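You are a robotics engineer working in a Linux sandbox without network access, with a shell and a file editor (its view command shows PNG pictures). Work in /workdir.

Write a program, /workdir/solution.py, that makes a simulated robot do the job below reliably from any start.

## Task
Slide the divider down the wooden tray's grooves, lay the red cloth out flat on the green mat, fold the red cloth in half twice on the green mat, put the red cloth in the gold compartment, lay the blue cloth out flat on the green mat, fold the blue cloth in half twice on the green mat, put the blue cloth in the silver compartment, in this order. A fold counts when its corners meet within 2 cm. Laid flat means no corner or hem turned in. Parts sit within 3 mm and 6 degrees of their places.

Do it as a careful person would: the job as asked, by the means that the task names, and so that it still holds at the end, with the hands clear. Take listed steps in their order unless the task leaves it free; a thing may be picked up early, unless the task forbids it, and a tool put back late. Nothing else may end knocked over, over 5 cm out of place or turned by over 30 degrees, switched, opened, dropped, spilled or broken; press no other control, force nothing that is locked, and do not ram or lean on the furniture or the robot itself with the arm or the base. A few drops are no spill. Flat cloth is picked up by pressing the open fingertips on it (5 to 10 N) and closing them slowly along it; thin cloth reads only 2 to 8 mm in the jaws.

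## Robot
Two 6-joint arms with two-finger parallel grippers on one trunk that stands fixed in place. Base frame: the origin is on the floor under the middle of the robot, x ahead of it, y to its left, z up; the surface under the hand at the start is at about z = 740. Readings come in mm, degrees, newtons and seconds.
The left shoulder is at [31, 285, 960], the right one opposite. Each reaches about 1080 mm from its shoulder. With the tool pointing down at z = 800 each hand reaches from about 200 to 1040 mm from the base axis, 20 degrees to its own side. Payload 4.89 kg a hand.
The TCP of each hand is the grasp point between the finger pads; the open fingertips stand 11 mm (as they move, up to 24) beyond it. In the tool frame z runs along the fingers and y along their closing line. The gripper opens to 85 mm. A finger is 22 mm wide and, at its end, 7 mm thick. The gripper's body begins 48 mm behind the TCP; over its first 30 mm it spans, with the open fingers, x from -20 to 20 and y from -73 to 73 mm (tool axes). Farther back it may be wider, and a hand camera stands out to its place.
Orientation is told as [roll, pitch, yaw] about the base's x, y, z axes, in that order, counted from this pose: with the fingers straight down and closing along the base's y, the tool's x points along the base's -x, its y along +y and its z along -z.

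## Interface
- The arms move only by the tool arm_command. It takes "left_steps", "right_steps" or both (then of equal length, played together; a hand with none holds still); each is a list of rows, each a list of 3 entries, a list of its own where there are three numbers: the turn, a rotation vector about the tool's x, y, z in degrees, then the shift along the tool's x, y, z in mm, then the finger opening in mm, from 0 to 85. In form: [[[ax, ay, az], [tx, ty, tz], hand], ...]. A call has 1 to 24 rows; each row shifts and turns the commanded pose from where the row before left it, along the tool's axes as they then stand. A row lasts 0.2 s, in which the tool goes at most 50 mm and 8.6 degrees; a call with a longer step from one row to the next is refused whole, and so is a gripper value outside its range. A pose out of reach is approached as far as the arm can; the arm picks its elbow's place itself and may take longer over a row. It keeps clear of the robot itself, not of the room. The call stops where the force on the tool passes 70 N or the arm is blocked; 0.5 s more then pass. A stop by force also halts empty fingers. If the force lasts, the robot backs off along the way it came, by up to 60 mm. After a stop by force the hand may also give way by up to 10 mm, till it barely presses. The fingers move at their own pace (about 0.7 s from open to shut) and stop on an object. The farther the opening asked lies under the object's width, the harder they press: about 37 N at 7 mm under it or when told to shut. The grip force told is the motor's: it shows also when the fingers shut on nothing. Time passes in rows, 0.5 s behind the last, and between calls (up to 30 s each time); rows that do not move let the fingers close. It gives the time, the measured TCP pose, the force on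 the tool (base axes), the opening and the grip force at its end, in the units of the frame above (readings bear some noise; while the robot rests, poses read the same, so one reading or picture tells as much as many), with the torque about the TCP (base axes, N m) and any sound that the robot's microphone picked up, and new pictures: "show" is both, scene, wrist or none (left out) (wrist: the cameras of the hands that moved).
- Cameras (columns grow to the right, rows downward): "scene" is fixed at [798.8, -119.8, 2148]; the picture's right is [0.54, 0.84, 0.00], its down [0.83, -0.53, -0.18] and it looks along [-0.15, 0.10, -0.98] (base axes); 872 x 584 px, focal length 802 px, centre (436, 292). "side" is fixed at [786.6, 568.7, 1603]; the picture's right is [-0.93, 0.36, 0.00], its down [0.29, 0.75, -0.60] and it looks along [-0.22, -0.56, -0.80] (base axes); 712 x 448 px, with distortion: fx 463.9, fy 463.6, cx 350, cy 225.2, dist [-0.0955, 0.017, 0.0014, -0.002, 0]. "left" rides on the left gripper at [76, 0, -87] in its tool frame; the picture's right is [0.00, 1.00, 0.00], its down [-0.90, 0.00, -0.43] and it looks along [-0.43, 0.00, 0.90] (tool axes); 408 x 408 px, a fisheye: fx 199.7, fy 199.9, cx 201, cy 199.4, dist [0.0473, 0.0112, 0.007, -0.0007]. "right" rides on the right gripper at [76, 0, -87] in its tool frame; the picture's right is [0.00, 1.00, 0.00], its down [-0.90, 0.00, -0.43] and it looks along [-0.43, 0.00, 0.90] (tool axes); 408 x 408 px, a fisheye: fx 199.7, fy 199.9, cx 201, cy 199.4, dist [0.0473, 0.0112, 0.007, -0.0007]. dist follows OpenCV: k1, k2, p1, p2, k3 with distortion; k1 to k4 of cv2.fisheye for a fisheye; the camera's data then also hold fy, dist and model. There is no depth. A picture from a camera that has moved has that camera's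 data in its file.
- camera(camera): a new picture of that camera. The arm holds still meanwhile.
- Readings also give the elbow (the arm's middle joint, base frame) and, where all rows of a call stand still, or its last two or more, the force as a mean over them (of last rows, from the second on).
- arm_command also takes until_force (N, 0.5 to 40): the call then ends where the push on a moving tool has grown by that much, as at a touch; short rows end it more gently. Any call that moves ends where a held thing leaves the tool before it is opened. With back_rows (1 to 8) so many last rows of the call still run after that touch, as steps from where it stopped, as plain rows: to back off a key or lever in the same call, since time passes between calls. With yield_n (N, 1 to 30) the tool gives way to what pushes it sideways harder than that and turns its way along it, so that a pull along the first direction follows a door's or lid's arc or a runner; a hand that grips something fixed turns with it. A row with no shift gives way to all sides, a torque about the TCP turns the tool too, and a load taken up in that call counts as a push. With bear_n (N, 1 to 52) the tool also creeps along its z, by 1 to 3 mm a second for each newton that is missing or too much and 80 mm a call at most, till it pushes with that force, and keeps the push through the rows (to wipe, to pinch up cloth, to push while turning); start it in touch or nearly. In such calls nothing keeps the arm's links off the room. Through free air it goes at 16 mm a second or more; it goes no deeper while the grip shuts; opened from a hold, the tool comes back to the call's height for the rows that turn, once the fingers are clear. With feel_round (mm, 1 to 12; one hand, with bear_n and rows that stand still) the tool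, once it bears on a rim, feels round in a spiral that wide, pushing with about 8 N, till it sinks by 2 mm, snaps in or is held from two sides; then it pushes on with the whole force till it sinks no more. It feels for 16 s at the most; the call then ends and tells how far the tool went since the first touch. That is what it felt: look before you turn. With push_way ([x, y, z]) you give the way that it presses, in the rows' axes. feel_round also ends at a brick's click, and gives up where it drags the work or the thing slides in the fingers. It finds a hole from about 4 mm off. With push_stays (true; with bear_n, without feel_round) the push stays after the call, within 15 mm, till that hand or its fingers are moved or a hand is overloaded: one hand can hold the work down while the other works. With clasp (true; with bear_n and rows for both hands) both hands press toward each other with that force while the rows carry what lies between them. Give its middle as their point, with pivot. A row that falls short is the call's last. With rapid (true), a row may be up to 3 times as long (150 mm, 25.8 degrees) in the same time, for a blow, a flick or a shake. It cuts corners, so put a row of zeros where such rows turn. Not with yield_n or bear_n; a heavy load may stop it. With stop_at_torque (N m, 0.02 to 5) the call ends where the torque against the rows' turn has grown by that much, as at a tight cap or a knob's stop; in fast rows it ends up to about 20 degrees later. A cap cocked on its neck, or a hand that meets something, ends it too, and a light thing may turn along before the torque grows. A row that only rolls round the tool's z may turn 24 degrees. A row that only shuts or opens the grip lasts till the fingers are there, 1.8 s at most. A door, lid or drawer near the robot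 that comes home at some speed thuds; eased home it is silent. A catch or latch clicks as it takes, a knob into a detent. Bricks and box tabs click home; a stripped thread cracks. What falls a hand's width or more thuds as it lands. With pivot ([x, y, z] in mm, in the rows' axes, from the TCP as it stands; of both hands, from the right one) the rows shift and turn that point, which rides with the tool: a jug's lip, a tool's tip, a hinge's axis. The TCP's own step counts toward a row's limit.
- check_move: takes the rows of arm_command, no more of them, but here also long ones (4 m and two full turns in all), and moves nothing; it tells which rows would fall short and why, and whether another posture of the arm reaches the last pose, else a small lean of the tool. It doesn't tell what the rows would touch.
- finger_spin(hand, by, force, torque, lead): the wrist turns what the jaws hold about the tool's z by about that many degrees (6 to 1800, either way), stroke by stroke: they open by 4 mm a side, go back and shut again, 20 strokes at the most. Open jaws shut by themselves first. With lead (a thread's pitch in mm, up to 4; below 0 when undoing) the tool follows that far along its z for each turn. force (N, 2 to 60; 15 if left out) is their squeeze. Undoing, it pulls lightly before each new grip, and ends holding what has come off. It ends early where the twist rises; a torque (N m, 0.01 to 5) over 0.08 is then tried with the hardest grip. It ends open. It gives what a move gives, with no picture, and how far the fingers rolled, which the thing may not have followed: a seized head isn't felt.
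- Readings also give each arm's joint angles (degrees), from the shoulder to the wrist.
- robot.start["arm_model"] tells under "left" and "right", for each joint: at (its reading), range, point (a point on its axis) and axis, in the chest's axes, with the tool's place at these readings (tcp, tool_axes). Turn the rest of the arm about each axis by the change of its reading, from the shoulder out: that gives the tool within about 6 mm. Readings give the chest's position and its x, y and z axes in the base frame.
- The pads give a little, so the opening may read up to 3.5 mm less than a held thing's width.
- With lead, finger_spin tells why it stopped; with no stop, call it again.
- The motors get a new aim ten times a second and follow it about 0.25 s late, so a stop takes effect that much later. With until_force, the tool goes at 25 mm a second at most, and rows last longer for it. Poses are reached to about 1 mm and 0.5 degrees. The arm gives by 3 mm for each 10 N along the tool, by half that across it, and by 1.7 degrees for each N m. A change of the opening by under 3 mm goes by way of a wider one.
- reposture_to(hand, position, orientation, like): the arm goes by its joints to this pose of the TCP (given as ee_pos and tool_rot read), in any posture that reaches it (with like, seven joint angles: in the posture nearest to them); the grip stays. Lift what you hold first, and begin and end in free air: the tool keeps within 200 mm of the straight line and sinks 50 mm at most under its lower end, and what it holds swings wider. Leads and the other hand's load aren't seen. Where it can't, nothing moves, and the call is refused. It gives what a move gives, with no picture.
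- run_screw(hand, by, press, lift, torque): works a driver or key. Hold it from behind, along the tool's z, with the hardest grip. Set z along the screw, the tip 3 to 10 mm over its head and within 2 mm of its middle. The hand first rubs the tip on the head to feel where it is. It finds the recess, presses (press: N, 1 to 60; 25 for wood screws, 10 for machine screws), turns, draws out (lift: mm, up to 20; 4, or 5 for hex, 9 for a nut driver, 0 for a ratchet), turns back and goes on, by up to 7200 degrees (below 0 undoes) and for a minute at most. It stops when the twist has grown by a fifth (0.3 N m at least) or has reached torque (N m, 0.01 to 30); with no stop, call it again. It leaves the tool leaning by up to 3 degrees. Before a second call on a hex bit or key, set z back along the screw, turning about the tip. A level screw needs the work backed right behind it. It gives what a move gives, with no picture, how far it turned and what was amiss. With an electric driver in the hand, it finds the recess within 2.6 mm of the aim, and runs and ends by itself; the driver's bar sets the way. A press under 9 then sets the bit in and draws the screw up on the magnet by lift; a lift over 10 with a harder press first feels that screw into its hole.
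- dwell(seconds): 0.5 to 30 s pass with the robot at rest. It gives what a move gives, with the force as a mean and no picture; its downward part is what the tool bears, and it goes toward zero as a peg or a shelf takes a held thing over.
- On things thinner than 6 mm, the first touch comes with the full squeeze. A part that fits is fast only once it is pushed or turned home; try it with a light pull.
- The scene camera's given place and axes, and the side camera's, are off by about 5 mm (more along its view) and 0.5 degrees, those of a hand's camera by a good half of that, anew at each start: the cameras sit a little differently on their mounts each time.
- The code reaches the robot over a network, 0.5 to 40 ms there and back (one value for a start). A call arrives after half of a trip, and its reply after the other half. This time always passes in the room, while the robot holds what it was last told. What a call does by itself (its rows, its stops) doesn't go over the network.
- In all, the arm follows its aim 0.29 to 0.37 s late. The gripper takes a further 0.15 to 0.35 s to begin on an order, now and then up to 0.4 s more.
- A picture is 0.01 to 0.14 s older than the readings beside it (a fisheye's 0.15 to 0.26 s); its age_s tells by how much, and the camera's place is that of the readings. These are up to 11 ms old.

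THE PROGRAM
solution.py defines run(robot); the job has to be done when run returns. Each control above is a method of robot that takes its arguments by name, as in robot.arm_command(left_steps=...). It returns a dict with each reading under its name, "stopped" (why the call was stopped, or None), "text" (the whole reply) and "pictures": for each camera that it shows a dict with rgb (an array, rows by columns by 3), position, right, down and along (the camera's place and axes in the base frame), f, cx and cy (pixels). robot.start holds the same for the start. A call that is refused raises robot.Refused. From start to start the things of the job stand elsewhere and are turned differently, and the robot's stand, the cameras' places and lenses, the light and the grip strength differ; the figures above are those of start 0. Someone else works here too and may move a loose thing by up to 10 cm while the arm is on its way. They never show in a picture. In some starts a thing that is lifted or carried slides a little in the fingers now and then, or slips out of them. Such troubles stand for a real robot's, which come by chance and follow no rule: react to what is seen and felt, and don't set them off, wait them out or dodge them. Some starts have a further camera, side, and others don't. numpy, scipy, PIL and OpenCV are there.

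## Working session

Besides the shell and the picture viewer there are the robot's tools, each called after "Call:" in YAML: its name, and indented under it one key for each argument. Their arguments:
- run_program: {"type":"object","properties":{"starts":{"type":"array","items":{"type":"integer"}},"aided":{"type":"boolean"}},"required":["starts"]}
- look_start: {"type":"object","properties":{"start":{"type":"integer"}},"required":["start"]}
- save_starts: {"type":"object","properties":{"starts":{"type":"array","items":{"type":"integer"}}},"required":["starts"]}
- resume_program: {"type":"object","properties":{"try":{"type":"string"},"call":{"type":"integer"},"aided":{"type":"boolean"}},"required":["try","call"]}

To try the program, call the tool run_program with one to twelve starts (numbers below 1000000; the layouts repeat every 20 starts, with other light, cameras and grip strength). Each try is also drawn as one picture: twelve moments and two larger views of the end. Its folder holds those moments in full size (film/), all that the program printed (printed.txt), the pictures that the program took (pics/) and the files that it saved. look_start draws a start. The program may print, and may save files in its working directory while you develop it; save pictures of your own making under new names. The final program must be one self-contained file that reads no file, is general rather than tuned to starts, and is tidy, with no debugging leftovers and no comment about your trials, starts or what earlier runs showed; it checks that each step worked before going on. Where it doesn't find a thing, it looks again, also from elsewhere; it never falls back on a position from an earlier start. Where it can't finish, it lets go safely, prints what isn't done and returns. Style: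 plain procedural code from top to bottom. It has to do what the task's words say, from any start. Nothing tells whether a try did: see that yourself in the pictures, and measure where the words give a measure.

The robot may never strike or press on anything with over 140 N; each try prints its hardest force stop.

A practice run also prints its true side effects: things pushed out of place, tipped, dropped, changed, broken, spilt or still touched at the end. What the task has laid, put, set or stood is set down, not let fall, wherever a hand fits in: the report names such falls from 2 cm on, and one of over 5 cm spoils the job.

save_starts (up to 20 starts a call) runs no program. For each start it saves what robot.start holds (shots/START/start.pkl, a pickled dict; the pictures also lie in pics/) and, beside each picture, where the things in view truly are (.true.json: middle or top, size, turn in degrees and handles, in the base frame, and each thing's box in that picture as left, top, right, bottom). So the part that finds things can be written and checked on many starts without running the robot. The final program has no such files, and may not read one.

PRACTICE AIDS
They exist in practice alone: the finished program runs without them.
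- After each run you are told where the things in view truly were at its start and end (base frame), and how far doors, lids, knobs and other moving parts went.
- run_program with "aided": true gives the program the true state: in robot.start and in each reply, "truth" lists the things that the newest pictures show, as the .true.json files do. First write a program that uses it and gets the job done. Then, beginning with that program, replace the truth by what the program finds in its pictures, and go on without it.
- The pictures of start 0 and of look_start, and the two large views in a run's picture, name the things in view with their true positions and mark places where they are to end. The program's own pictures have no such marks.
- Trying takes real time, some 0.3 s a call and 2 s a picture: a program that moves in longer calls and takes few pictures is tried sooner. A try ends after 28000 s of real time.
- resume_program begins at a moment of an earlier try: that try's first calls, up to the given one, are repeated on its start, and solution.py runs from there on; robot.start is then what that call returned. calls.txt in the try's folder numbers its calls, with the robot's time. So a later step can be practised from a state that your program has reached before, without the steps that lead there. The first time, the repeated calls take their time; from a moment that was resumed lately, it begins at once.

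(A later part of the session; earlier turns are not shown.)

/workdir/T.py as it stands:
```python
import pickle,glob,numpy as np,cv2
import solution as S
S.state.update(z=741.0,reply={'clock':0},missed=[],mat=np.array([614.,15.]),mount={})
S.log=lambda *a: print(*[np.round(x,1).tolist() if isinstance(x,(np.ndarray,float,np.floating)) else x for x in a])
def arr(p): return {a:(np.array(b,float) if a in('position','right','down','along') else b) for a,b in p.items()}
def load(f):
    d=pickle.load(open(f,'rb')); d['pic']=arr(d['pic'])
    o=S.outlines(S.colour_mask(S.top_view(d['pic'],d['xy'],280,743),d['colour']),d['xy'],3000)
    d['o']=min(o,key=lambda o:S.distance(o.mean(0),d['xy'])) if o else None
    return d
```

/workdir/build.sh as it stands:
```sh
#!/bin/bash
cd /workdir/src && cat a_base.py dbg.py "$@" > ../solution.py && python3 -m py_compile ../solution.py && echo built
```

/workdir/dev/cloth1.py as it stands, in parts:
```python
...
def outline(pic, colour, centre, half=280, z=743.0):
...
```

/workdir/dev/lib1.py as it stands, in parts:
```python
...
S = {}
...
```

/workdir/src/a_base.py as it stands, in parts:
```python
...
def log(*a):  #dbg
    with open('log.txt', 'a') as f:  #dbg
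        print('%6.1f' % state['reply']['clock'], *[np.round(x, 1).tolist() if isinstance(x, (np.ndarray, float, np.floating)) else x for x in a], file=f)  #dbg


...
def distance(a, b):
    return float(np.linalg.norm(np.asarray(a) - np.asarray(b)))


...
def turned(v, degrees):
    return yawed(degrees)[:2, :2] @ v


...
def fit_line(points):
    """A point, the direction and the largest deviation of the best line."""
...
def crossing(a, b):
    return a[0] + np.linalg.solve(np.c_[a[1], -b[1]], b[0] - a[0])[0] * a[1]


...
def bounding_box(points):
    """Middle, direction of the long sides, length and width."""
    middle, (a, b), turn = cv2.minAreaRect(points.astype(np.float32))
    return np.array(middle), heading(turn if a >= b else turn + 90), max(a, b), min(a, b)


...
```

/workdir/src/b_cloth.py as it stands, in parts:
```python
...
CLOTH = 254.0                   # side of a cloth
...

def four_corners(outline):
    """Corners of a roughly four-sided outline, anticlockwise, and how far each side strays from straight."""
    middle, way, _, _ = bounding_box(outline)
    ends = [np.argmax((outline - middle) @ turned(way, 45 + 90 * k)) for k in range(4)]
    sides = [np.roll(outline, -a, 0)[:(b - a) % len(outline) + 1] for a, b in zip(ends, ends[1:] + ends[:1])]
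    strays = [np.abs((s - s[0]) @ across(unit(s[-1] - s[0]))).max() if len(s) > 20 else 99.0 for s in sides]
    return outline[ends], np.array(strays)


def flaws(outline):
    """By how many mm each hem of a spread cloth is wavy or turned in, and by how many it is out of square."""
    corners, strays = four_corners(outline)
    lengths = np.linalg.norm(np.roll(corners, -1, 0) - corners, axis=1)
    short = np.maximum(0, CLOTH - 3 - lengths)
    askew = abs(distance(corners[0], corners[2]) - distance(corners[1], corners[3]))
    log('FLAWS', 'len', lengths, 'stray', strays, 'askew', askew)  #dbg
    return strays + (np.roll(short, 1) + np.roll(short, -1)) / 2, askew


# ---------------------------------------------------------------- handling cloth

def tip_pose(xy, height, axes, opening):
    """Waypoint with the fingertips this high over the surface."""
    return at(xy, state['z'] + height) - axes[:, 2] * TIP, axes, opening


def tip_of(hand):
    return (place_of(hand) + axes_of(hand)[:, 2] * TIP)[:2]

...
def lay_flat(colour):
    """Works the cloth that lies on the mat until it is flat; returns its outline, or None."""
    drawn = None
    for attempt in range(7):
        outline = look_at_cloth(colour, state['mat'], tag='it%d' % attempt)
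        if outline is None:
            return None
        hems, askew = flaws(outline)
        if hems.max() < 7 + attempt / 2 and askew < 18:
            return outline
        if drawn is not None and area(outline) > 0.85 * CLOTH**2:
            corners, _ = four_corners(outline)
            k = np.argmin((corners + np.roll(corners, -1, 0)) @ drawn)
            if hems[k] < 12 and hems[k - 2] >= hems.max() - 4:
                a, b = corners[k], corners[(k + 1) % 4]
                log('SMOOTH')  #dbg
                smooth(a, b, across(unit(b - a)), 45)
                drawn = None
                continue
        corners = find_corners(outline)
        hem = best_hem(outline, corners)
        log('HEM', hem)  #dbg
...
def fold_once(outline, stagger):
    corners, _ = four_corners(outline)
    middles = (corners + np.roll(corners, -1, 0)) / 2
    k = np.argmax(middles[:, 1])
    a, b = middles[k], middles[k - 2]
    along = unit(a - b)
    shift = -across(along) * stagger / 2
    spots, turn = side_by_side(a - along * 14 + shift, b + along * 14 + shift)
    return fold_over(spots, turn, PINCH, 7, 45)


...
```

```bash
cd /workdir && python3 - <<'E'
s=open('src/b_cloth.py').read()
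a=s.index('def four_corners'); b=s.index('# ---------------------------------------------------------------- handling')
s=s[:a]+'''def four_corners(outline):
    """Corners of a roughly four-sided outline, anticlockwise, and how far each side strays from straight."""
    middle, way, _, _ = bounding_box(outline)
    ends = [np.argmax((outline - middle) @ turned(way, 45 + 90 * k)) for k in range(4)]
    sides = [np.roll(outline, -a, 0)[:(b - a) % len(outline) + 1] for a, b in zip(ends, ends[1:] + ends[:1])]
    if min(len(side) for side in sides) < 50:
        return outline[ends], np.full(4, 99.0)
    lines = [fit_line(side[6:-6]) for side in sides]
    corners = np.array([crossing(lines[k - 1], lines[k]) for k in range(4)])
    return corners, np.array([line[2] for line in lines])


def side_middles(corners):
    return (corners + np.roll(corners, -1, 0)) / 2


def flaws(outline):
    """By how many mm each hem of a spread cloth is wavy or turned in, and by how many it is out of square."""
    corners, strays = four_corners(outline)
    middles = side_middles(corners)
    short = np.maximum(0, CLOTH - 3 - np.linalg.norm(middles - np.roll(middles, 2, 0), axis=1))
    blunt = np.array([max(0, np.linalg.norm(outline - corner, axis=1).min() - 3) for corner in corners])
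    askew = abs(distance(corners[0], corners[2]) - distance(corners[1], corners[3]))
    log('FLAWS', 'width', np.linalg.norm(middles - np.roll(middles, 2, 0), axis=1)[:2], 'stray', strays, 'blunt', blunt + 3, 'askew', askew)  #dbg
    return np.maximum(strays, np.maximum(blunt, np.roll(blunt, -1))) + short, askew


'''+s[b:]
s=s.replace("middles = (corners + np.roll(corners, -1, 0)) / 2\n    k =","middles = side_middles(corners)\n    k =")
s=s.replace("k = np.argmin((corners + np.roll(corners, -1, 0)) @ drawn)","k = np.argmin(side_middles(corners) @ drawn)")
s=s.replace("if hems[k] < 12 and hems[k - 2] >= hems.max() - 4:","if four_corners(outline)[1][[k - 1, k, k - 3]].max() < 8:")
s=s.replace("hems.max() < 7 + attempt / 2 and askew < 18","hems.max() < 5 + attempt / 2 and askew < 18")
open('src/b_cloth.py','w').write(s)
E
./build.sh b_cloth.py e9.py;python3 - <<'E'
from T import *
for f in ['0/v04','0/v05','0/v07','6/v04','6/v05','7/v05','7/v06','6/v06','3/v02']:
    o=load(f'runs/008_start{f}.pkl')['o']
    print(f,S.flaws(o)[0].round(1))
E
python3 mock.py 3 runs/008_start3/v01.pkl runs/008_start7/v06.pkl | tail -14
```

```text
built
FLAWS width [227.2, 247.8] stray [10.3, 3.3, 1.3, 6.4] blunt [3.1, 3.5, 3.0, 3.0] askew 9.6
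0/v04 [34.2  6.5 25.1  9.6]
FLAWS width [225.2, 250.4] stray [2.0, 2.4, 3.5, 3.3] blunt [4.3, 3.0, 3.0, 3.0] askew 2.4
0/v05 [27.7  3.  29.3  3.9]
FLAWS width [237.9, 251.0] stray [1.8, 3.9, 8.7, 4.6] blunt [6.6, 3.0, 3.0, 13.5] askew 7.9
0/v07 [16.7  3.9 23.5 10.5]
FLAWS width [231.7, 253.8] stray [2.1, 11.2, 15.0, 3.0] blunt [3.0, 3.1, 3.0, 3.0] askew 2.5
6/v04 [21.4 11.2 34.3  3. ]
FLAWS width [255.7, 245.2] stray [1.8, 1.4, 4.9, 13.3] blunt [3, 3, 3, 3] askew 12.2
6/v05 [ 1.8  7.2  4.9 19.1]
FLAWS width [245.9, 246.2] stray [4.5, 5.0, 4.1, 2.5] blunt [3.0, 9.4, 4.9, 3.3] askew 9.5
7/v05 [11.5 11.2  9.2  7.3]
FLAWS width [249.9, 249.2] stray [1.8, 2.6, 4.3, 2.6] blunt [3.0, 3.0, 7.6, 3.0] askew 8.8
7/v06 [2.9 6.4 5.7 4.4]
FLAWS width [129.0, 260.4] stray [1.7, 1.7, 0.6, 8.4] blunt [10.5, 3.1, 3.0, 3.4] askew 8.2
6/v06 [129.4   1.7 122.6   8.4]
FLAWS width [203.7, 171.1] stray [6.8, 2.1, 11.6, 23.9] blunt [31.1, 4.1, 8.6, 5.2] askew 64.6
3/v02 [ 75.4  85.6  58.9 108. ]
  73.4 FLAWS width [249.9, 249.2] stray [1.8, 2.6, 4.3, 2.6] blunt [3.0, 3.0, 7.6, 3.0] askew 8.8
  73.4 HEM (array([ 746.99985961, -104.65281666]), array([736.6907642 , 146.09034342]), array([-0.99915588, -0.04107946]), True)
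  80.0 PINCH [1.8, 1.8]
  95.5 LOOK 5 it3 area 62209.4 box [254.8, 253.9] mid [618.0, 12.5] top 794.0
  95.5 FLAWS width [249.9, 249.2] stray [1.8, 2.6, 4.3, 2.6] blunt [3.0, 3.0, 7.6, 3.0] askew 8.8
 102.3 PINCH [1.8, 1.8]
 113.9 LOOK 6 fold1 area 62209.4 box [254.8, 253.9] mid [618.0, 12.5] top 794.0
 113.9 FLAWS width [249.9, 249.2] stray [1.8, 2.6, 4.3, 2.6] blunt [3.0, 3.0, 7.6, 3.0] askew 8.8
 127.9 PINCH [1.8, 1.8]
 139.5 LOOK 7 fold2 area 62209.4 box [254.8, 253.9] mid [618.0, 12.5] top 794.0
 139.5 FLAWS width [249.9, 249.2] stray [1.8, 2.6, 4.3, 2.6] blunt [3.0, 3.0, 7.6, 3.0] askew 8.8
 148.8 PINCH [1.8]
 165.2 LOOK 8 stowed area 21658.1 box [252.0, 96.0] mid [612.0, 98.0] top 794.0
```

Call:
run_program:
  starts: [0,1,2,3,4,5,6,7,8,9,10,11]
  aided: true

```text
start 0: the program ran to its end; ended at 255 s after 121 calls; force stops 0; side effects: none; picture: runs/010_start0/film.png
truly, at the start (base frame, mm): dark divider middle [853.0, 51.0, 767.0], turned -119.0 degrees; red cloth middle [553.0, -291.0, 758.0]; green mat top [614.0, 15.0, 741.0], turned -90.0 degrees; gold compartment top [527.0, 330.0, 745.0], turned -90.0 degrees; blue cloth middle [728.0, -291.0, 757.0]; silver compartment top [701.0, 330.0, 745.0], turned -90.0 degrees; wooden cloth tray middle [614.0, 330.0, 760.0], turned -90.0 degrees; scrap tray middle [649.0, -510.0, 751.0], turned -90.0 degrees; knurled filter nut middle [639.0, -660.0, 847.0], turned -90.0 degrees; filter cover middle [639.0, -660.0, 802.0], turned -90.0 degrees; clogged cartridge middle [534.0, -560.0, 763.0], turned -90.0 degrees; purple case middle [589.0, 495.0, 753.0], turned -97.0 degrees; white case middle [679.0, 490.0, 753.0], turned -85.0 degrees; filter leaflet middle [948.0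, -660.0, 873.0], turned -90.0 degrees; slotted block middle [853.0, 51.0, 747.0], turned -119.0 degrees
truly, at the end (base frame, mm): dark divider middle [850.0, 52.0, 767.0], turned -119.0 degrees; red cloth middle [491.0, 330.0, 758.0]; green mat top [614.0, 15.0, 741.0], turned -90.0 degrees; gold compartment top [496.0, 330.0, 745.0], turned -90.0 degrees; blue cloth middle [728.0, -291.0, 757.0]; silver compartment top [670.0, 330.0, 745.0], turned -90.0 degrees; wooden cloth tray middle [583.0, 330.0, 760.0], turned -90.0 degrees; purple case middle [589.0, 495.0, 753.0], turned -97.0 degrees; white case middle [679.0, 490.0, 753.0], turned -85.0 degrees; clogged cartridge middle [534.0, -560.0, 763.0], turned -90.0 degrees; mailer right side middle [582.0, 580.0, 741.0], turned to 0.0 degrees (shut 90.0, open 0.0); mailer right back ear middle [657.0, 580.0, 741.0], turned to 0.0 degrees (shut 90.0, open 0.0); scrap tray middle [649.0, -510.0, 751.0], turned -90.0 degrees; mailer right front ear middle [506.0, 580.0, 741.0], turned to 0.0 degrees (shut 90.0, open 0.0); knurled filter nut middle [639.0, -660.0, 847.0], turned -90.0 degrees; mailer right lid wing middle [730.0, 590.0, 741.0], turned to 0.0 degrees (shut 90.0, open 0.0)
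truly, parts that move: mailer right front ear turns from 90 (shut) to 0 (open) degrees: 0 at the start, 0 to 0 on the way, 0 at the end; mailer right side turns from 90 (shut) to 0 (open) degrees: 0 at the start, 0 to 0 on the way, 0 at the end; mailer right back ear turns from 90 (shut) to 0 (open) degrees: 0 at the start, 0 to 0 on the way, 0 at the end; mailer right lid wing turns from 90 (shut) to 0 (open) degrees: 0 at the start, 0 to 0 on the way, 0 at the end; mailer front wall turns from 90 (shut) to 0 (open) degrees: -0 at the start, -0 to -0 on the way, -0 at the end; mailer wall top turns from 90 (shut) to 0 (open) degrees: -0 at the start, -0 to -0 on the way, -0 at the end; mailer inner wall turns from 90 (shut) to 0 (open) degrees: -0 at the start, -0 to -0 on the way, -0 at the end

start 1: the program ran to its end; ended at 274 s after 126 calls; force stops 0; side effects: none; picture: runs/010_start1/film.png
truly, at the start (base frame, mm): dark divider middle [840.0, 78.0, 767.0], turned -72.0 degrees; red cloth middle [553.0, -291.0, 758.0]; green mat top [614.0, 15.0, 741.0], turned -90.0 degrees; gold compartment top [527.0, 330.0, 745.0], turned -90.0 degrees; blue cloth middle [729.0, -291.0, 757.0]; silver compartment top [701.0, 330.0, 745.0], turned -90.0 degrees; scrap tray middle [649.0, -510.0, 751.0], turned -90.0 degrees; wooden cloth tray middle [614.0, 330.0, 760.0], turned -90.0 degrees; clogged cartridge middle [534.0, -560.0, 763.0], turned -90.0 degrees; knurled filter nut middle [639.0, -660.0, 847.0], turned -90.0 degrees; filter cover middle [639.0, -660.0, 802.0], turned -90.0 degrees; purple case middle [589.0, 495.0, 753.0], turned -97.0 degrees; slotted block middle [840.0, 78.0, 747.0], turned -72.0 degrees
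truly, at the end (base frame, mm): dark divider middle [837.0, 78.0, 767.0], turned -72.0 degrees; red cloth middle [553.0, -291.0, 758.0]; green mat top [614.0, 15.0, 741.0], turned -90.0 degrees; gold compartment top [527.0, 330.0, 745.0], turned -90.0 degrees; blue cloth middle [638.0, 39.0, 751.0]; silver compartment top [701.0, 330.0, 745.0], turned -90.0 degrees; slotted block middle [840.0, 78.0, 747.0], turned -72.0 degrees; wooden cloth tray middle [614.0, 330.0, 760.0], turned -90.0 degrees; clogged cartridge middle [534.0, -560.0, 763.0], turned -90.0 degrees; scrap tray middle [649.0, -510.0, 751.0], turned -90.0 degrees; knurled filter nut middle [639.0, -660.0, 847.0], turned -90.0 degrees; filter cover middle [639.0, -660.0, 802.0], turned -90.0 degrees; white case middle [679.0, 490.0, 753.0], turned -85.0 degrees; purple case middle [589.0, 495.0, 753.0], turned -97.0 degrees
truly, parts that move: mailer right front ear turns from 90 (shut) to 0 (open) degrees: 0 at the start, 0 to 0 on the way, 0 at the end; mailer right side turns from 90 (shut) to 0 (open) degrees: 0 at the start, 0 to 0 on the way, 0 at the end; mailer front wall turns from 90 (shut) to 0 (open) degrees: -0 at the start, -0 to -0 on the way, -0 at the end; mailer wall top turns from 90 (shut) to 0 (open) degrees: -0 at the start, -0 to -0 on the way, -0 at the end; mailer inner wall turns from 90 (shut) to 0 (open) degrees: -0 at the start, -0 to -0 on the way, -0 at the end; mailer right lid wing turns from 90 (shut) to 0 (open) degrees: 0 at the start, 0 to 0 on the way, 0 at the end; mailer right back ear turns from 90 (shut) to 0 (open) degrees: 0 at the start, 0 to 0 on the way, 0 at the end

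start 2: the program ran to its end; ended at 214 s after 103 calls; force stops 0; side effects: none; picture: runs/010_start2/film.png
truly, at the start (base frame, mm): dark divider middle [830.0, 71.0, 767.0], turned -85.0 degrees; red cloth middle [553.0, -291.0, 758.0]; green mat top [614.0, 15.0, 741.0], turned -90.0 degrees; gold compartment top [527.0, 330.0, 745.0], turned -90.0 degrees; blue cloth middle [728.0, -291.0, 757.0]; silver compartment top [701.0, 330.0, 745.0], turned -90.0 degrees; wooden cloth tray middle [614.0, 330.0, 760.0], turned -90.0 degrees; scrap tray middle [649.0, -510.0, 751.0], turned -90.0 degrees; clogged cartridge middle [534.0, -560.0, 763.0], turned -90.0 degrees; knurled filter nut middle [639.0, -660.0, 847.0], turned -90.0 degrees; filter cover middle [639.0, -660.0, 802.0], turned -90.0 degrees; purple case middle [589.0, 495.0, 753.0], turned -97.0 degrees
truly, at the end (base frame, mm): dark divider middle [830.0, 71.0, 767.0], turned -85.0 degrees; red cloth middle [553.0, -291.0, 758.0]; green mat top [614.0, 15.0, 741.0], turned -90.0 degrees; gold compartment top [527.0, 330.0, 745.0], turned -90.0 degrees; blue cloth middle [730.0, 313.0, 764.0]; silver compartment top [701.0, 330.0, 745.0], turned -90.0 degrees; wooden cloth tray middle [614.0, 330.0, 760.0], turned -90.0 degrees; white case middle [679.0, 490.0, 753.0], turned -85.0 degrees; clogged cartridge middle [534.0, -560.0, 763.0], turned -90.0 degrees; purple case middle [589.0, 495.0, 753.0], turned -97.0 degrees; slotted block middle [830.0, 71.0, 747.0], turned -85.0 degrees; mailer right lid wing middle [730.0, 590.0, 741.0], turned to 0.0 degrees (shut 90.0, open 0.0); scrap tray middle [649.0, -510.0, 751.0], turned -90.0 degrees; mailer right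 back ear middle [657.0, 580.0, 741.0], turned to 0.0 degrees (shut 90.0, open 0.0); knurled filter nut middle [639.0, -660.0, 847.0], turned -90.0 degrees; filter cover middle [639.0, -660.0, 802.0], turned -90.0 degrees
truly, parts that move: mailer right front ear turns from 90 (shut) to 0 (open) degrees: 0 at the start, 0 to 0 on the way, 0 at the end; mailer right side turns from 90 (shut) to 0 (open) degrees: 0 at the start, 0 to 0 on the way, 0 at the end; mailer right back ear turns from 90 (shut) to 0 (open) degrees: 0 at the start, 0 to 0 on the way, 0 at the end; mailer right lid wing turns from 90 (shut) to 0 (open) degrees: 0 at the start, 0 to 0 on the way, 0 at the end; mailer front wall turns from 90 (shut) to 0 (open) degrees: -0 at the start, -0 to -0 on the way, -0 at the end; mailer wall top turns from 90 (shut) to 0 (open) degrees: -0 at the start, -0 to -0 on the way, -0 at the end; mailer inner wall turns from 90 (shut) to 0 (open) degrees: -0 at the start, -0 to -0 on the way, -0 at the end

start 3: the program ran to its end; ended at 264 s after 132 calls; force stops 0; side effects: none; picture: runs/010_start3/film.png
truly, at the start (base frame, mm): dark divider middle [841.0, 115.0, 767.0], turned -69.0 degrees; red cloth middle [553.0, -291.0, 758.0]; green mat top [614.0, 15.0, 741.0], turned -90.0 degrees; gold compartment top [527.0, 330.0, 745.0], turned -90.0 degrees; blue cloth middle [729.0, -291.0, 757.0]; silver compartment top [701.0, 330.0, 745.0], turned -90.0 degrees; wooden cloth tray middle [614.0, 330.0, 760.0], turned -90.0 degrees; scrap tray middle [649.0, -510.0, 751.0], turned -90.0 degrees; slotted block middle [841.0, 115.0, 747.0], turned -69.0 degrees; white case middle [679.0, 490.0, 753.0], turned -85.0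 degrees; clogged cartridge middle [534.0, -560.0, 763.0], turned -90.0 degrees; purple case middle [589.0, 495.0, 753.0], turned -97.0 degrees; knurled filter nut middle [639.0, -660.0, 847.0], turned -90.0 degrees; filter cover middle [639.0, -660.0, 802.0], turned -90.0 degrees; mailer right back ear middle [657.0, 580.0, 741.0], turned to 0.0 degrees (shut 90.0, open 0.0); mailer right lid wing middle [730.0, 590.0, 741.0], turned to 0.0 degrees (shut 90.0, open 0.0)
truly, at the end (base frame, mm): dark divider middle [841.0, 115.0, 767.0], turned -69.0 degrees; red cloth middle [553.0, -291.0, 758.0]; green mat top [614.0, 15.0, 741.0], turned -90.0 degrees; gold compartment top [527.0, 330.0, 745.0], turned -90.0 degrees; blue cloth middle [716.0, 312.0, 762.0]; silver compartment top [701.0, 330.0, 745.0], turned -90.0 degrees; wooden cloth tray middle [614.0, 330.0, 760.0], turned -90.0 degrees; white case middle [679.0, 490.0, 753.0], turned -85.0 degrees; slotted block middle [841.0, 115.0, 747.0], turned -69.0 degrees; clogged cartridge middle [534.0, -560.0, 763.0], turned -90.0 degrees; purple case middle [589.0, 495.0, 753.0], turned -97.0 degrees; mailer right lid wing middle [730.0, 590.0, 741.0], turned to 0.0 degrees (shut 90.0, open 0.0); scrap tray middle [649.0, -510.0, 751.0], turned -90.0 degrees; mailer right back ear middle [657.0, 580.0, 741.0], turned to 0.0 degrees (shut 90.0, open 0.0); knurled filter nut middle [639.0, -660.0, 847.0], turned -90.0 degrees; filter cover middle [639.0, -660.0, 802.0], turned -90.0 degrees
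truly, parts that move: mailer right back ear turns from 90 (shut) to 0 (open) degrees: 0 at the start, 0 to 0 on the way, 0 at the end; mailer right lid wing turns from 90 (shut) to 0 (open) degrees: 0 at the start, 0 to 0 on the way, 0 at the end; mailer right front ear turns from 90 (shut) to 0 (open) degrees: 0 at the start, 0 to 0 on the way, 0 at the end; mailer right side turns from 90 (shut) to 0 (open) degrees: 0 at the start, 0 to 0 on the way, 0 at the end; mailer front wall turns from 90 (shut) to 0 (open) degrees: -0 at the start, -0 to -0 on the way, -0 at the end; mailer wall top turns from 90 (shut) to 0 (open) degrees: -0 at the start, -0 to -0 on the way, -0 at the end; mailer inner wall turns from 90 (shut) to 0 (open) degrees: -0 at the start, -0 to -0 on the way, -0 at the end

start 4: the program ran to its end; ended at 227 s after 98 calls; force stops 0; side effects: none; picture: runs/010_start4/film.png
truly, at the start (base frame, mm): dark divider middle [835.0, 177.0, 767.0], turned -103.0 degrees; red cloth middle [553.0, -291.0, 758.0]; green mat top [614.0, 15.0, 741.0], turned -90.0 degrees; gold compartment top [527.0, 330.0, 745.0], turned -90.0 degrees; blue cloth middle [728.0, -291.0, 757.0]; silver compartment top [701.0, 330.0, 745.0], turned -90.0 degrees; wooden cloth tray middle [614.0, 330.0, 760.0], turned -90.0 degrees; scrap tray middle [649.0, -510.0, 751.0], turned -90.0 degrees; slotted block middle [835.0, 177.0, 747.0], turned -103.0 degrees; clogged cartridge middle [534.0, -560.0, 763.0], turned -90.0 degrees; knurled filter nut middle [639.0, -660.0, 847.0], turned -90.0 degrees; filter cover middle [639.0, -660.0, 802.0], turned -90.0 degrees; white case middle [679.0, 490.0, 753.0], turned -85.0 degrees; purple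 case middle [589.0, 495.0, 753.0], turned -97.0 degrees; mailer right back ear middle [657.0, 580.0, 741.0], turned to 0.0 degrees (shut 90.0, open 0.0); mailer right lid wing middle [730.0, 590.0, 741.0], turned to 0.0 degrees (shut 90.0, open 0.0)
truly, at the end (base frame, mm): dark divider middle [835.0, 177.0, 767.0], turned -103.0 degrees; red cloth middle [503.0, 321.0, 758.0]; green mat top [614.0, 15.0, 741.0], turned -90.0 degrees; gold compartment top [483.0, 329.0, 745.0], turned -92.0 degrees; blue cloth middle [728.0, -291.0, 757.0]; silver compartment top [656.0, 324.0, 745.0], turned -92.0 degrees; wooden cloth tray middle [570.0, 326.0, 760.0], turned -92.0 degrees; purple case middle [589.0, 495.0, 753.0], turned -97.0 degrees; white case middle [679.0, 490.0, 753.0], turned -85.0 degrees; clogged cartridge middle [534.0, -560.0, 763.0], turned -90.0 degrees; mailer right side middle [582.0, 580.0, 741.0], turned to 0.0 degrees (shut 90.0, open 0.0); mailer right back ear middle [657.0, 580.0, 741.0], turned to 0.0 degrees (shut 90.0, open 0.0); scrap tray middle [649.0, -510.0, 751.0], turned -90.0 degrees; mailer right front ear middle [506.0, 580.0, 741.0], turned to 0.0 degrees (shut 90.0, open 0.0); knurled filter nut middle [639.0, -660.0, 847.0], turned -90.0 degrees; slotted block middle [835.0, 177.0, 747.0], turned -103.0 degrees
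truly, parts that move: mailer right back ear turns from 90 (shut) to 0 (open) degrees: 0 at the start, 0 to 0 on the way, 0 at the end; mailer right lid wing turns from 90 (shut) to 0 (open) degrees: 0 at the start, 0 to 0 on the way, 0 at the end; mailer right front ear turns from 90 (shut) to 0 (open) degrees: 0 at the start, 0 to 0 on the way, 0 at the end; mailer right side turns from 90 (shut) to 0 (open) degrees: 0 at the start, 0 to 0 on the way, 0 at the end; mailer front wall turns from 90 (shut) to 0 (open) degrees: -0 at the start, -0 to -0 on the way, -0 at the end; mailer wall top turns from 90 (shut) to 0 (open) degrees: -0 at the start, -0 to -0 on the way, -0 at the end; mailer inner wall turns from 90 (shut) to 0 (open) degrees: -0 at the start, -0 to -0 on the way, -0 at the end

start 5: the program ran to its end; ended at 245 s after 107 calls; force stops 0; side effects: none; picture: runs/010_start5/film.png
truly, at the start (base frame, mm): dark divider middle [850.0, 134.0, 767.0], turned -117.0 degrees; red cloth middle [553.0, -291.0, 758.0]; green mat top [614.0, 15.0, 741.0], turned -90.0 degrees; gold compartment top [527.0, 330.0, 745.0], turned -90.0 degrees; blue cloth middle [728.0, -291.0, 757.0]; silver compartment top [701.0, 330.0, 745.0], turned -90.0 degrees; wooden cloth tray middle [614.0, 330.0, 760.0], turned -90.0 degrees; scrap tray middle [649.0, -510.0, 751.0], turned -90.0 degrees; clogged cartridge middle [534.0, -560.0, 763.0], turned -90.0 degrees; knurled filter nut middle [639.0, -660.0, 847.0], turned -90.0 degrees; filter cover middle [639.0, -660.0, 802.0], turned -90.0 degrees; purple case middle [589.0, 495.0, 753.0], turned -97.0 degrees; white case middle [679.0, 490.0, 753.0], turned -85.0 degrees; slotted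 block middle [850.0, 134.0, 747.0], turned -117.0 degrees
truly, at the end (base frame, mm): dark divider middle [850.0, 134.0, 767.0], turned -117.0 degrees; red cloth middle [553.0, -291.0, 758.0]; green mat top [614.0, 15.0, 741.0], turned -90.0 degrees; gold compartment top [527.0, 330.0, 745.0], turned -90.0 degrees; blue cloth middle [643.0, 11.0, 744.0]; silver compartment top [701.0, 330.0, 745.0], turned -90.0 degrees; slotted block middle [850.0, 134.0, 747.0], turned -117.0 degrees; wooden cloth tray middle [614.0, 330.0, 760.0], turned -90.0 degrees; white case middle [679.0, 490.0, 753.0], turned -85.0 degrees; purple case middle [589.0, 495.0, 753.0], turned -97.0 degrees; scrap tray middle [649.0, -510.0, 751.0], turned -90.0 degrees
truly, parts that move: mailer right front ear turns from 90 (shut) to 0 (open) degrees: 0 at the start, 0 to 0 on the way, 0 at the end; mailer right side turns from 90 (shut) to 0 (open) degrees: 0 at the start, 0 to 0 on the way, 0 at the end; mailer right back ear turns from 90 (shut) to 0 (open) degrees: 0 at the start, 0 to 0 on the way, 0 at the end; mailer right lid wing turns from 90 (shut) to 0 (open) degrees: 0 at the start, 0 to 0 on the way, 0 at the end; mailer front wall turns from 90 (shut) to 0 (open) degrees: -0 at the start, -0 to -0 on the way, -0 at the end; mailer wall top turns from 90 (shut) to 0 (open) degrees: -0 at the start, -0 to -0 on the way, -0 at the end; mailer inner wall turns from 90 (shut) to 0 (open) degrees: -0 at the start, -0 to -0 on the way, -0 at the end

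start 6: the program ran to its end; ended at 212 s after 101 calls; force stops 0; side effects: none; picture: runs/010_start6/film.png
truly, at the start (base frame, mm): dark divider middle [836.0, -5.0, 767.0], turned -74.0 degrees; red cloth middle [553.0, -291.0, 758.0]; green mat top [614.0, 15.0, 741.0], turned -90.0 degrees; gold compartment top [527.0, 330.0, 745.0], turned -90.0 degrees; blue cloth middle [729.0, -291.0, 757.0]; silver compartment top [701.0, 330.0, 745.0], turned -90.0 degrees; wooden cloth tray middle [614.0, 330.0, 760.0], turned -90.0 degrees; clogged cartridge middle [534.0, -560.0, 763.0], turned -90.0 degrees; scrap tray middle [649.0, -510.0, 751.0], turned -90.0 degrees; purple case middle [589.0, 495.0, 753.0], turned -97.0 degrees; knurled filter nut middle [639.0, -660.0, 847.0], turned -90.0 degrees; slotted block middle [836.0, -5.0, 747.0], turned -74.0 degrees; white case middle [679.0, 490.0, 753.0], turned -85.0 degrees; filter cover middle [639.0, -660.0, 802.0], turned -90.0 degrees
truly, at the end (base frame, mm): dark divider middle [833.0, -6.0, 767.0], turned -74.0 degrees; red cloth middle [553.0, -291.0, 758.0]; green mat top [614.0, 15.0, 741.0], turned -90.0 degrees; gold compartment top [527.0, 330.0, 745.0], turned -90.0 degrees; blue cloth middle [698.0, 323.0, 752.0]; silver compartment top [701.0, 330.0, 745.0], turned -90.0 degrees; wooden cloth tray middle [614.0, 330.0, 760.0], turned -90.0 degrees; white case middle [679.0, 490.0, 753.0], turned -85.0 degrees; clogged cartridge middle [534.0, -560.0, 763.0], turned -90.0 degrees; purple case middle [589.0, 495.0, 753.0], turned -97.0 degrees; scrap tray middle [649.0, -510.0, 751.0], turned -90.0 degrees; mailer right lid wing middle [730.0, 590.0, 741.0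], turned to 0.0 degrees (shut 90.0, open 0.0); knurled filter nut middle [639.0, -660.0, 847.0], turned -90.0 degrees; mailer right back ear middle [657.0, 580.0, 741.0], turned to 0.0 degrees (shut 90.0, open 0.0); filter cover middle [639.0, -660.0, 802.0], turned -90.0 degrees; mailer right side middle [582.0, 580.0, 741.0], turned to 0.0 degrees (shut 90.0, open 0.0)
truly, parts that move: mailer right front ear turns from 90 (shut) to 0 (open) degrees: 0 at the start, 0 to 0 on the way, 0 at the end; mailer right side turns from 90 (shut) to 0 (open) degrees: 0 at the start, 0 to 0 on the way, 0 at the end; mailer right back ear turns from 90 (shut) to 0 (open) degrees: 0 at the start, 0 to 0 on the way, 0 at the end; mailer right lid wing turns from 90 (shut) to 0 (open) degrees: 0 at the start, 0 to 0 on the way, 0 at the end; mailer front wall turns from 90 (shut) to 0 (open) degrees: -0 at the start, -0 to -0 on the way, -0 at the end; mailer wall top turns from 90 (shut) to 0 (open) degrees: -0 at the start, -0 to -0 on the way, -0 at the end; mailer inner wall turns from 90 (shut) to 0 (open) degrees: -0 at the start, -0 to -0 on the way, -0 at the end

start 7: the program ran to its end; ended at 215 s after 102 calls; force stops 0; side effects: none; picture: runs/010_start7/film.png
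truly, at the start (base frame, mm): dark divider middle [860.0, 138.0, 767.0], turned -70.0 degrees; red cloth middle [553.0, -291.0, 758.0]; green mat top [614.0, 15.0, 741.0], turned -90.0 degrees; gold compartment top [527.0, 330.0, 745.0], turned -90.0 degrees; blue cloth middle [728.0, -291.0, 757.0]; silver compartment top [701.0, 330.0, 745.0], turned -90.0 degrees; mailer right front ear middle [506.0, 580.0, 741.0], turned to 0.0 degrees (shut 90.0, open 0.0); mailer inner wall middle [464.0, 695.0, 741.0], turned to -0.0 degrees (shut 90.0, open 0.0); mailer wall top middle [485.0, 695.0, 741.0], turned to -0.0 degrees (shut 90.0, open 0.0); mailer front wall middle [507.0, 695.0, 741.0], turned to -0.0 degrees (shut 90.0, open 0.0); mailer right side middle [582.0, 580.0, 741.0], turned to 0.0 degrees (shut 90.0, open 0.0); purple case middle [589.0, 495.0, 753.0], turned -97.0 degrees; mailer middle [582.0, 695.0, 741.0], turned -90.0 degrees; scrap tray middle [649.0, -510.0, 751.0], turned -90.0 degrees; mailer left front ear middle [506.0, 810.0, 741.0], turned to 0.0 degrees (shut 90.0, open 0.0); mailer right back ear middle [657.0, 580.0, 741.0], turned to 0.0 degrees (shut 90.0, open 0.0)
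truly, at the end (base frame, mm): dark divider middle [860.0, 138.0, 767.0], turned -70.0 degrees; red cloth middle [553.0, -291.0, 758.0]; green mat top [614.0, 15.0, 741.0], turned -90.0 degrees; gold compartment top [527.0, 330.0, 745.0], turned -90.0 degrees; blue cloth middle [681.0, 29.0, 750.0]; silver compartment top [701.0, 330.0, 745.0], turned -90.0 degrees; slotted block middle [860.0, 138.0, 747.0], turned -70.0 degrees; wooden cloth tray middle [614.0, 330.0, 760.0], turned -90.0 degrees; white case middle [679.0, 490.0, 753.0], turned -85.0 degrees; purple case middle [589.0, 495.0, 753.0], turned -97.0 degrees; scrap tray middle [649.0, -510.0, 751.0], turned -90.0 degrees
truly, parts that move: mailer right front ear turns from 90 (shut) to 0 (open) degrees: 0 at the start, 0 to 0 on the way, 0 at the end; mailer inner wall turns from 90 (shut) to 0 (open) degrees: -0 at the start, -0 to -0 on the way, -0 at the end; mailer wall top turns from 90 (shut) to 0 (open) degrees: -0 at the start, -0 to -0 on the way, -0 at the end; mailer front wall turns from 90 (shut) to 0 (open) degrees: -0 at the start, -0 to -0 on the way, -0 at the end; mailer right side turns from 90 (shut) to 0 (open) degrees: 0 at the start, 0 to 0 on the way, 0 at the end; mailer left front ear turns from 90 (shut) to 0 (open) degrees: 0 at the start, 0 to 0 on the way, 0 at the end; mailer right back ear turns from 90 (shut) to 0 (open) degrees: 0 at the start, 0 to 0 on the way, 0 at the end; mailer right lid wing turns from 90 (shut) to 0 (open) degrees: 0 at the start, 0 to 0 on the way, 0 at the end

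start 8: the program ran to its end; ended at 209 s after 88 calls; force stops 0; side effects: none; picture: runs/010_start8/film.png
truly, at the start (base frame, mm): dark divider middle [862.0, 191.0, 767.0], turned -64.0 degrees; red cloth middle [553.0, -291.0, 758.0]; green mat top [614.0, 15.0, 741.0], turned -90.0 degrees; gold compartment top [527.0, 330.0, 745.0], turned -90.0 degrees; blue cloth middle [728.0, -291.0, 757.0]; silver compartment top [701.0, 330.0, 745.0], turned -90.0 degrees; wooden cloth tray middle [614.0, 330.0, 760.0], turned -90.0 degrees; purple case middle [589.0, 495.0, 753.0], turned -97.0 degrees; scrap tray middle [649.0, -510.0, 751.0], turned -90.0 degrees; white case middle [679.0, 490.0, 753.0], turned -85.0 degrees; clogged cartridge middle [534.0, -560.0, 763.0], turned -90.0 degrees
truly, at the end (base frame, mm): dark divider middle [862.0, 191.0, 767.0], turned -64.0 degrees; red cloth middle [624.0, 18.0, 743.0]; green mat top [614.0, 15.0, 741.0], turned -90.0 degrees; gold compartment top [527.0, 330.0, 745.0], turned -90.0 degrees; blue cloth middle [728.0, -292.0, 757.0]; silver compartment top [701.0, 330.0, 745.0], turned -90.0 degrees; wooden cloth tray middle [614.0, 330.0, 760.0], turned -90.0 degrees; slotted block middle [862.0, 191.0, 747.0], turned -64.0 degrees; purple case middle [589.0, 495.0, 753.0], turned -97.0 degrees; white case middle [679.0, 490.0, 753.0], turned -85.0 degrees
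truly, parts that move: mailer right front ear turns from 90 (shut) to 0 (open) degrees: 0 at the start, 0 to 0 on the way, 0 at the end; mailer right side turns from 90 (shut) to 0 (open) degrees: 0 at the start, 0 to 0 on the way, 0 at the end; mailer right back ear turns from 90 (shut) to 0 (open) degrees: 0 at the start, 0 to 0 on the way, 0 at the end; mailer right lid wing turns from 90 (shut) to 0 (open) degrees: 0 at the start, 0 to 0 on the way, 0 at the end; mailer front wall turns from 90 (shut) to 0 (open) degrees: -0 at the start, -0 to -0 on the way, -0 at the end; mailer wall top turns from 90 (shut) to 0 (open) degrees: -0 at the start, -0 to -0 on the way, -0 at the end; mailer inner wall turns from 90 (shut) to 0 (open) degrees: -0 at the start, -0 to -0 on the way, -0 at the end

start 9: the program ran to its end; ended at 193 s after 87 calls; force stops 0; side effects: none; picture: runs/010_start9/film.png
truly, at the start (base frame, mm): dark divider middle [843.0, 95.0, 767.0], turned -98.0 degrees; red cloth middle [553.0, -291.0, 758.0]; green mat top [614.0, 15.0, 741.0], turned -90.0 degrees; gold compartment top [527.0, 330.0, 745.0], turned -90.0 degrees; blue cloth middle [728.0, -291.0, 757.0]; silver compartment top [701.0, 330.0, 745.0], turned -90.0 degrees; scrap tray middle [649.0, -510.0, 751.0], turned -90.0 degrees; knurled filter nut middle [639.0, -660.0, 847.0], turned -90.0 degrees; clogged cartridge middle [534.0, -560.0, 763.0], turned -90.0 degrees; filter cover middle [639.0, -660.0, 802.0], turned -90.0 degrees; wooden cloth tray middle [614.0, 330.0, 760.0], turned -90.0 degrees; slotted block middle [843.0, 95.0, 747.0], turned -98.0 degrees; filter leaflet middle [948.0, -660.0, 873.0], turned -90.0 degrees
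truly, at the end (base frame, mm): dark divider middle [842.0, 95.0, 767.0], turned -99.0 degrees; red cloth middle [553.0, -291.0, 758.0]; green mat top [614.0, 15.0, 741.0], turned -90.0 degrees; gold compartment top [527.0, 330.0, 745.0], turned -90.0 degrees; blue cloth middle [580.0, 7.0, 744.0]; silver compartment top [701.0, 330.0, 745.0], turned -90.0 degrees; wooden cloth tray middle [614.0, 330.0, 760.0], turned -90.0 degrees; slotted block middle [842.0, 95.0, 747.0], turned -99.0 degrees; purple case middle [589.0, 495.0, 753.0], turned -97.0 degrees; white case middle [679.0, 490.0, 753.0], turned -85.0 degrees
truly, parts that move: mailer right front ear turns from 90 (shut) to 0 (open) degrees: 0 at the start, 0 to 0 on the way, 0 at the end; mailer right side turns from 90 (shut) to 0 (open) degrees: 0 at the start, 0 to 0 on the way, 0 at the end; mailer right back ear turns from 90 (shut) to 0 (open) degrees: 0 at the start, 0 to 0 on the way, 0 at the end; mailer right lid wing turns from 90 (shut) to 0 (open) degrees: 0 at the start, 0 to 0 on the way, 0 at the end; mailer front wall turns from 90 (shut) to 0 (open) degrees: -0 at the start, -0 to -0 on the way, -0 at the end; mailer wall top turns from 90 (shut) to 0 (open) degrees: -0 at the start, -0 to -0 on the way, -0 at the end; mailer inner wall turns from 90 (shut) to 0 (open) degrees: -0 at the start, -0 to -0 on the way, -0 at the end

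start 10: the program ran to its end; ended at 248 s after 117 calls; force stops 0; side effects: none; picture: runs/010_start10/film.png
truly, at the start (base frame, mm): dark divider middle [855.0, 76.0, 767.0], turned -104.0 degrees; red cloth middle [553.0, -291.0, 758.0]; green mat top [614.0, 15.0, 741.0], turned -90.0 degrees; gold compartment top [527.0, 330.0, 745.0], turned -90.0 degrees; blue cloth middle [729.0, -291.0, 757.0]; silver compartment top [701.0, 330.0, 745.0], turned -90.0 degrees; clogged cartridge middle [534.0, -560.0, 763.0], turned -90.0 degrees; scrap tray middle [649.0, -510.0, 751.0], turned -90.0 degrees; wooden cloth tray middle [614.0, 330.0, 760.0], turned -90.0 degrees; knurled filter nut middle [639.0, -660.0, 847.0], turned -90.0 degrees; filter cover middle [639.0, -660.0, 802.0], turned -90.0 degrees; purple case middle [589.0, 495.0, 753.0], turned -97.0 degrees; white case middle [679.0, 490.0, 753.0], turned -85.0 degrees
truly, at the end (base frame, mm): dark divider middle [855.0, 76.0, 767.0], turned -104.0 degrees; red cloth middle [553.0, -291.0, 758.0]; green mat top [614.0, 15.0, 741.0], turned -90.0 degrees; gold compartment top [527.0, 330.0, 745.0], turned -90.0 degrees; blue cloth middle [673.0, -34.0, 751.0]; silver compartment top [701.0, 330.0, 745.0], turned -90.0 degrees; slotted block middle [855.0, 76.0, 747.0], turned -104.0 degrees; purple case middle [589.0, 495.0, 753.0], turned -97.0 degrees; wooden cloth tray middle [614.0, 330.0, 760.0], turned -90.0 degrees; white case middle [679.0, 490.0, 753.0], turned -85.0 degrees; mailer right front ear middle [506.0, 580.0, 741.0], turned to 0.0 degrees (shut 90.0, open 0.0); mailer right side middle [582.0, 580.0, 741.0], turned to 0.0 degrees (shut 90.0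, open 0.0); mailer right back ear middle [657.0, 580.0, 741.0], turned to 0.0 degrees (shut 90.0, open 0.0); mailer right lid wing middle [730.0, 590.0, 741.0], turned to 0.0 degrees (shut 90.0, open 0.0); mailer front wall middle [507.0, 695.0, 741.0], turned to -0.0 degrees (shut 90.0, open 0.0); mailer wall top middle [485.0, 695.0, 741.0], turned to -0.0 degrees (shut 90.0, open 0.0)
truly, parts that move: mailer right front ear turns from 90 (shut) to 0 (open) degrees: 0 at the start, 0 to 0 on the way, 0 at the end; mailer right side turns from 90 (shut) to 0 (open) degrees: 0 at the start, 0 to 0 on the way, 0 at the end; mailer right back ear turns from 90 (shut) to 0 (open) degrees: 0 at the start, 0 to 0 on the way, 0 at the end; mailer right lid wing turns from 90 (shut) to 0 (open) degrees: 0 at the start, 0 to 0 on the way, 0 at the end; mailer front wall turns from 90 (shut) to 0 (open) degrees: -0 at the start, -0 to -0 on the way, -0 at the end; mailer wall top turns from 90 (shut) to 0 (open) degrees: -0 at the start, -0 to -0 on the way, -0 at the end; mailer inner wall turns from 90 (shut) to 0 (open) degrees: -0 at the start, -0 to -0 on the way, -0 at the end

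start 11: the program ran to its end; ended at 236 s after 110 calls; force stops 0; side effects: none; picture: runs/010_start11/film.png
truly, at the start (base frame, mm): dark divider middle [827.0, 27.0, 767.0], turned -85.0 degrees; red cloth middle [553.0, -291.0, 758.0]; green mat top [614.0, 15.0, 741.0], turned -90.0 degrees; gold compartment top [527.0, 330.0, 745.0], turned -90.0 degrees; blue cloth middle [728.0, -291.0, 757.0]; silver compartment top [701.0, 330.0, 745.0], turned -90.0 degrees; scrap tray middle [649.0, -510.0, 751.0], turned -90.0 degrees; wooden cloth tray middle [614.0, 330.0, 760.0], turned -90.0 degrees; clogged cartridge middle [534.0, -560.0, 763.0], turned -90.0 degrees; knurled filter nut middle [639.0, -660.0, 847.0], turned -90.0 degrees
truly, at the end (base frame, mm): dark divider middle [827.0, 27.0, 767.0], turned -85.0 degrees; red cloth middle [553.0, -291.0, 758.0]; green mat top [614.0, 15.0, 741.0], turned -90.0 degrees; gold compartment top [527.0, 330.0, 745.0], turned -90.0 degrees; blue cloth middle [624.0, 14.0, 745.0]; silver compartment top [701.0, 330.0, 745.0], turned -90.0 degrees; wooden cloth tray middle [614.0, 330.0, 760.0], turned -90.0 degrees; white case middle [679.0, 490.0, 753.0], turned -85.0 degrees; clogged cartridge middle [534.0, -560.0, 763.0], turned -90.0 degrees; purple case middle [589.0, 495.0, 753.0], turned -97.0 degrees; mailer right lid wing middle [730.0, 590.0, 741.0], turned to 0.0 degrees (shut 90.0, open 0.0); scrap tray middle [649.0, -510.0, 751.0], turned -90.0 degrees; knurled filter nut middle [639.0, -660.0, 847.0], turned -90.0 degrees; mailer right back ear middle [657.0, 580.0, 741.0], turned to 0.0 degrees (shut 90.0, open 0.0); filter cover middle [639.0, -660.0, 802.0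], turned -90.0 degrees; slotted block middle [827.0, 27.0, 747.0], turned -85.0 degrees
truly, parts that move: mailer right front ear turns from 90 (shut) to 0 (open) degrees: 0 at the start, 0 to 0 on the way, 0 at the end; mailer right side turns from 90 (shut) to 0 (open) degrees: 0 at the start, 0 to 0 on the way, 0 at the end; mailer right back ear turns from 90 (shut) to 0 (open) degrees: 0 at the start, 0 to 0 on the way, 0 at the end; mailer right lid wing turns from 90 (shut) to 0 (open) degrees: 0 at the start, 0 to 0 on the way, 0 at the end; mailer front wall turns from 90 (shut) to 0 (open) degrees: -0 at the start, -0 to -0 on the way, -0 at the end; mailer wall top turns from 90 (shut) to 0 (open) degrees: -0 at the start, -0 to -0 on the way, -0 at the end; mailer inner wall turns from 90 (shut) to 0 (open) degrees: -0 at the start, -0 to -0 on the way, -0 at the end
```

```bash
cd /workdir && cat > vm.py <<'E'
import sys,glob,cv2,numpy as np
# vm.py run size lo hi [starts]: one row of top views per start
run,size=sys.argv[1],int(sys.argv[2]); lo=int(sys.argv[3]) if len(sys.argv)>3 else 0; hi=int(sys.argv[4]) if len(sys.argv)>4 else 99
only=[int(x) for x in sys.argv[5].split(',')] if len(sys.argv)>5 else None
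rows=[]
for d in sorted(glob.glob(f'runs/{run}'),key=lambda d:int(d.split('start')[1].split('_')[0])):
    if only and int(d.split('start')[1].split('_')[0]) not in only: continue
    ims=[cv2.resize(cv2.imread(f)[65:-85,75:-75],(size,size),interpolation=cv2.INTER_AREA) for f in sorted(glob.glob(d+'/v*.png'))[lo:hi]]
    if ims:
        cv2.putText(ims[0],d.split('start')[1],(2,size-6),0,0.6,(0,255,255),2); rows.append(np.hstack(ims))
W=max(r.shape[1] for r in rows)
cv2.imwrite('pics/a.png',np.vstack([cv2.copyMakeBorder(r,0,0,0,W-r.shape[1],0) for r in rows]))
E
python3 vm.py '010_*' 160 1 12
```

```text
(no output)
```

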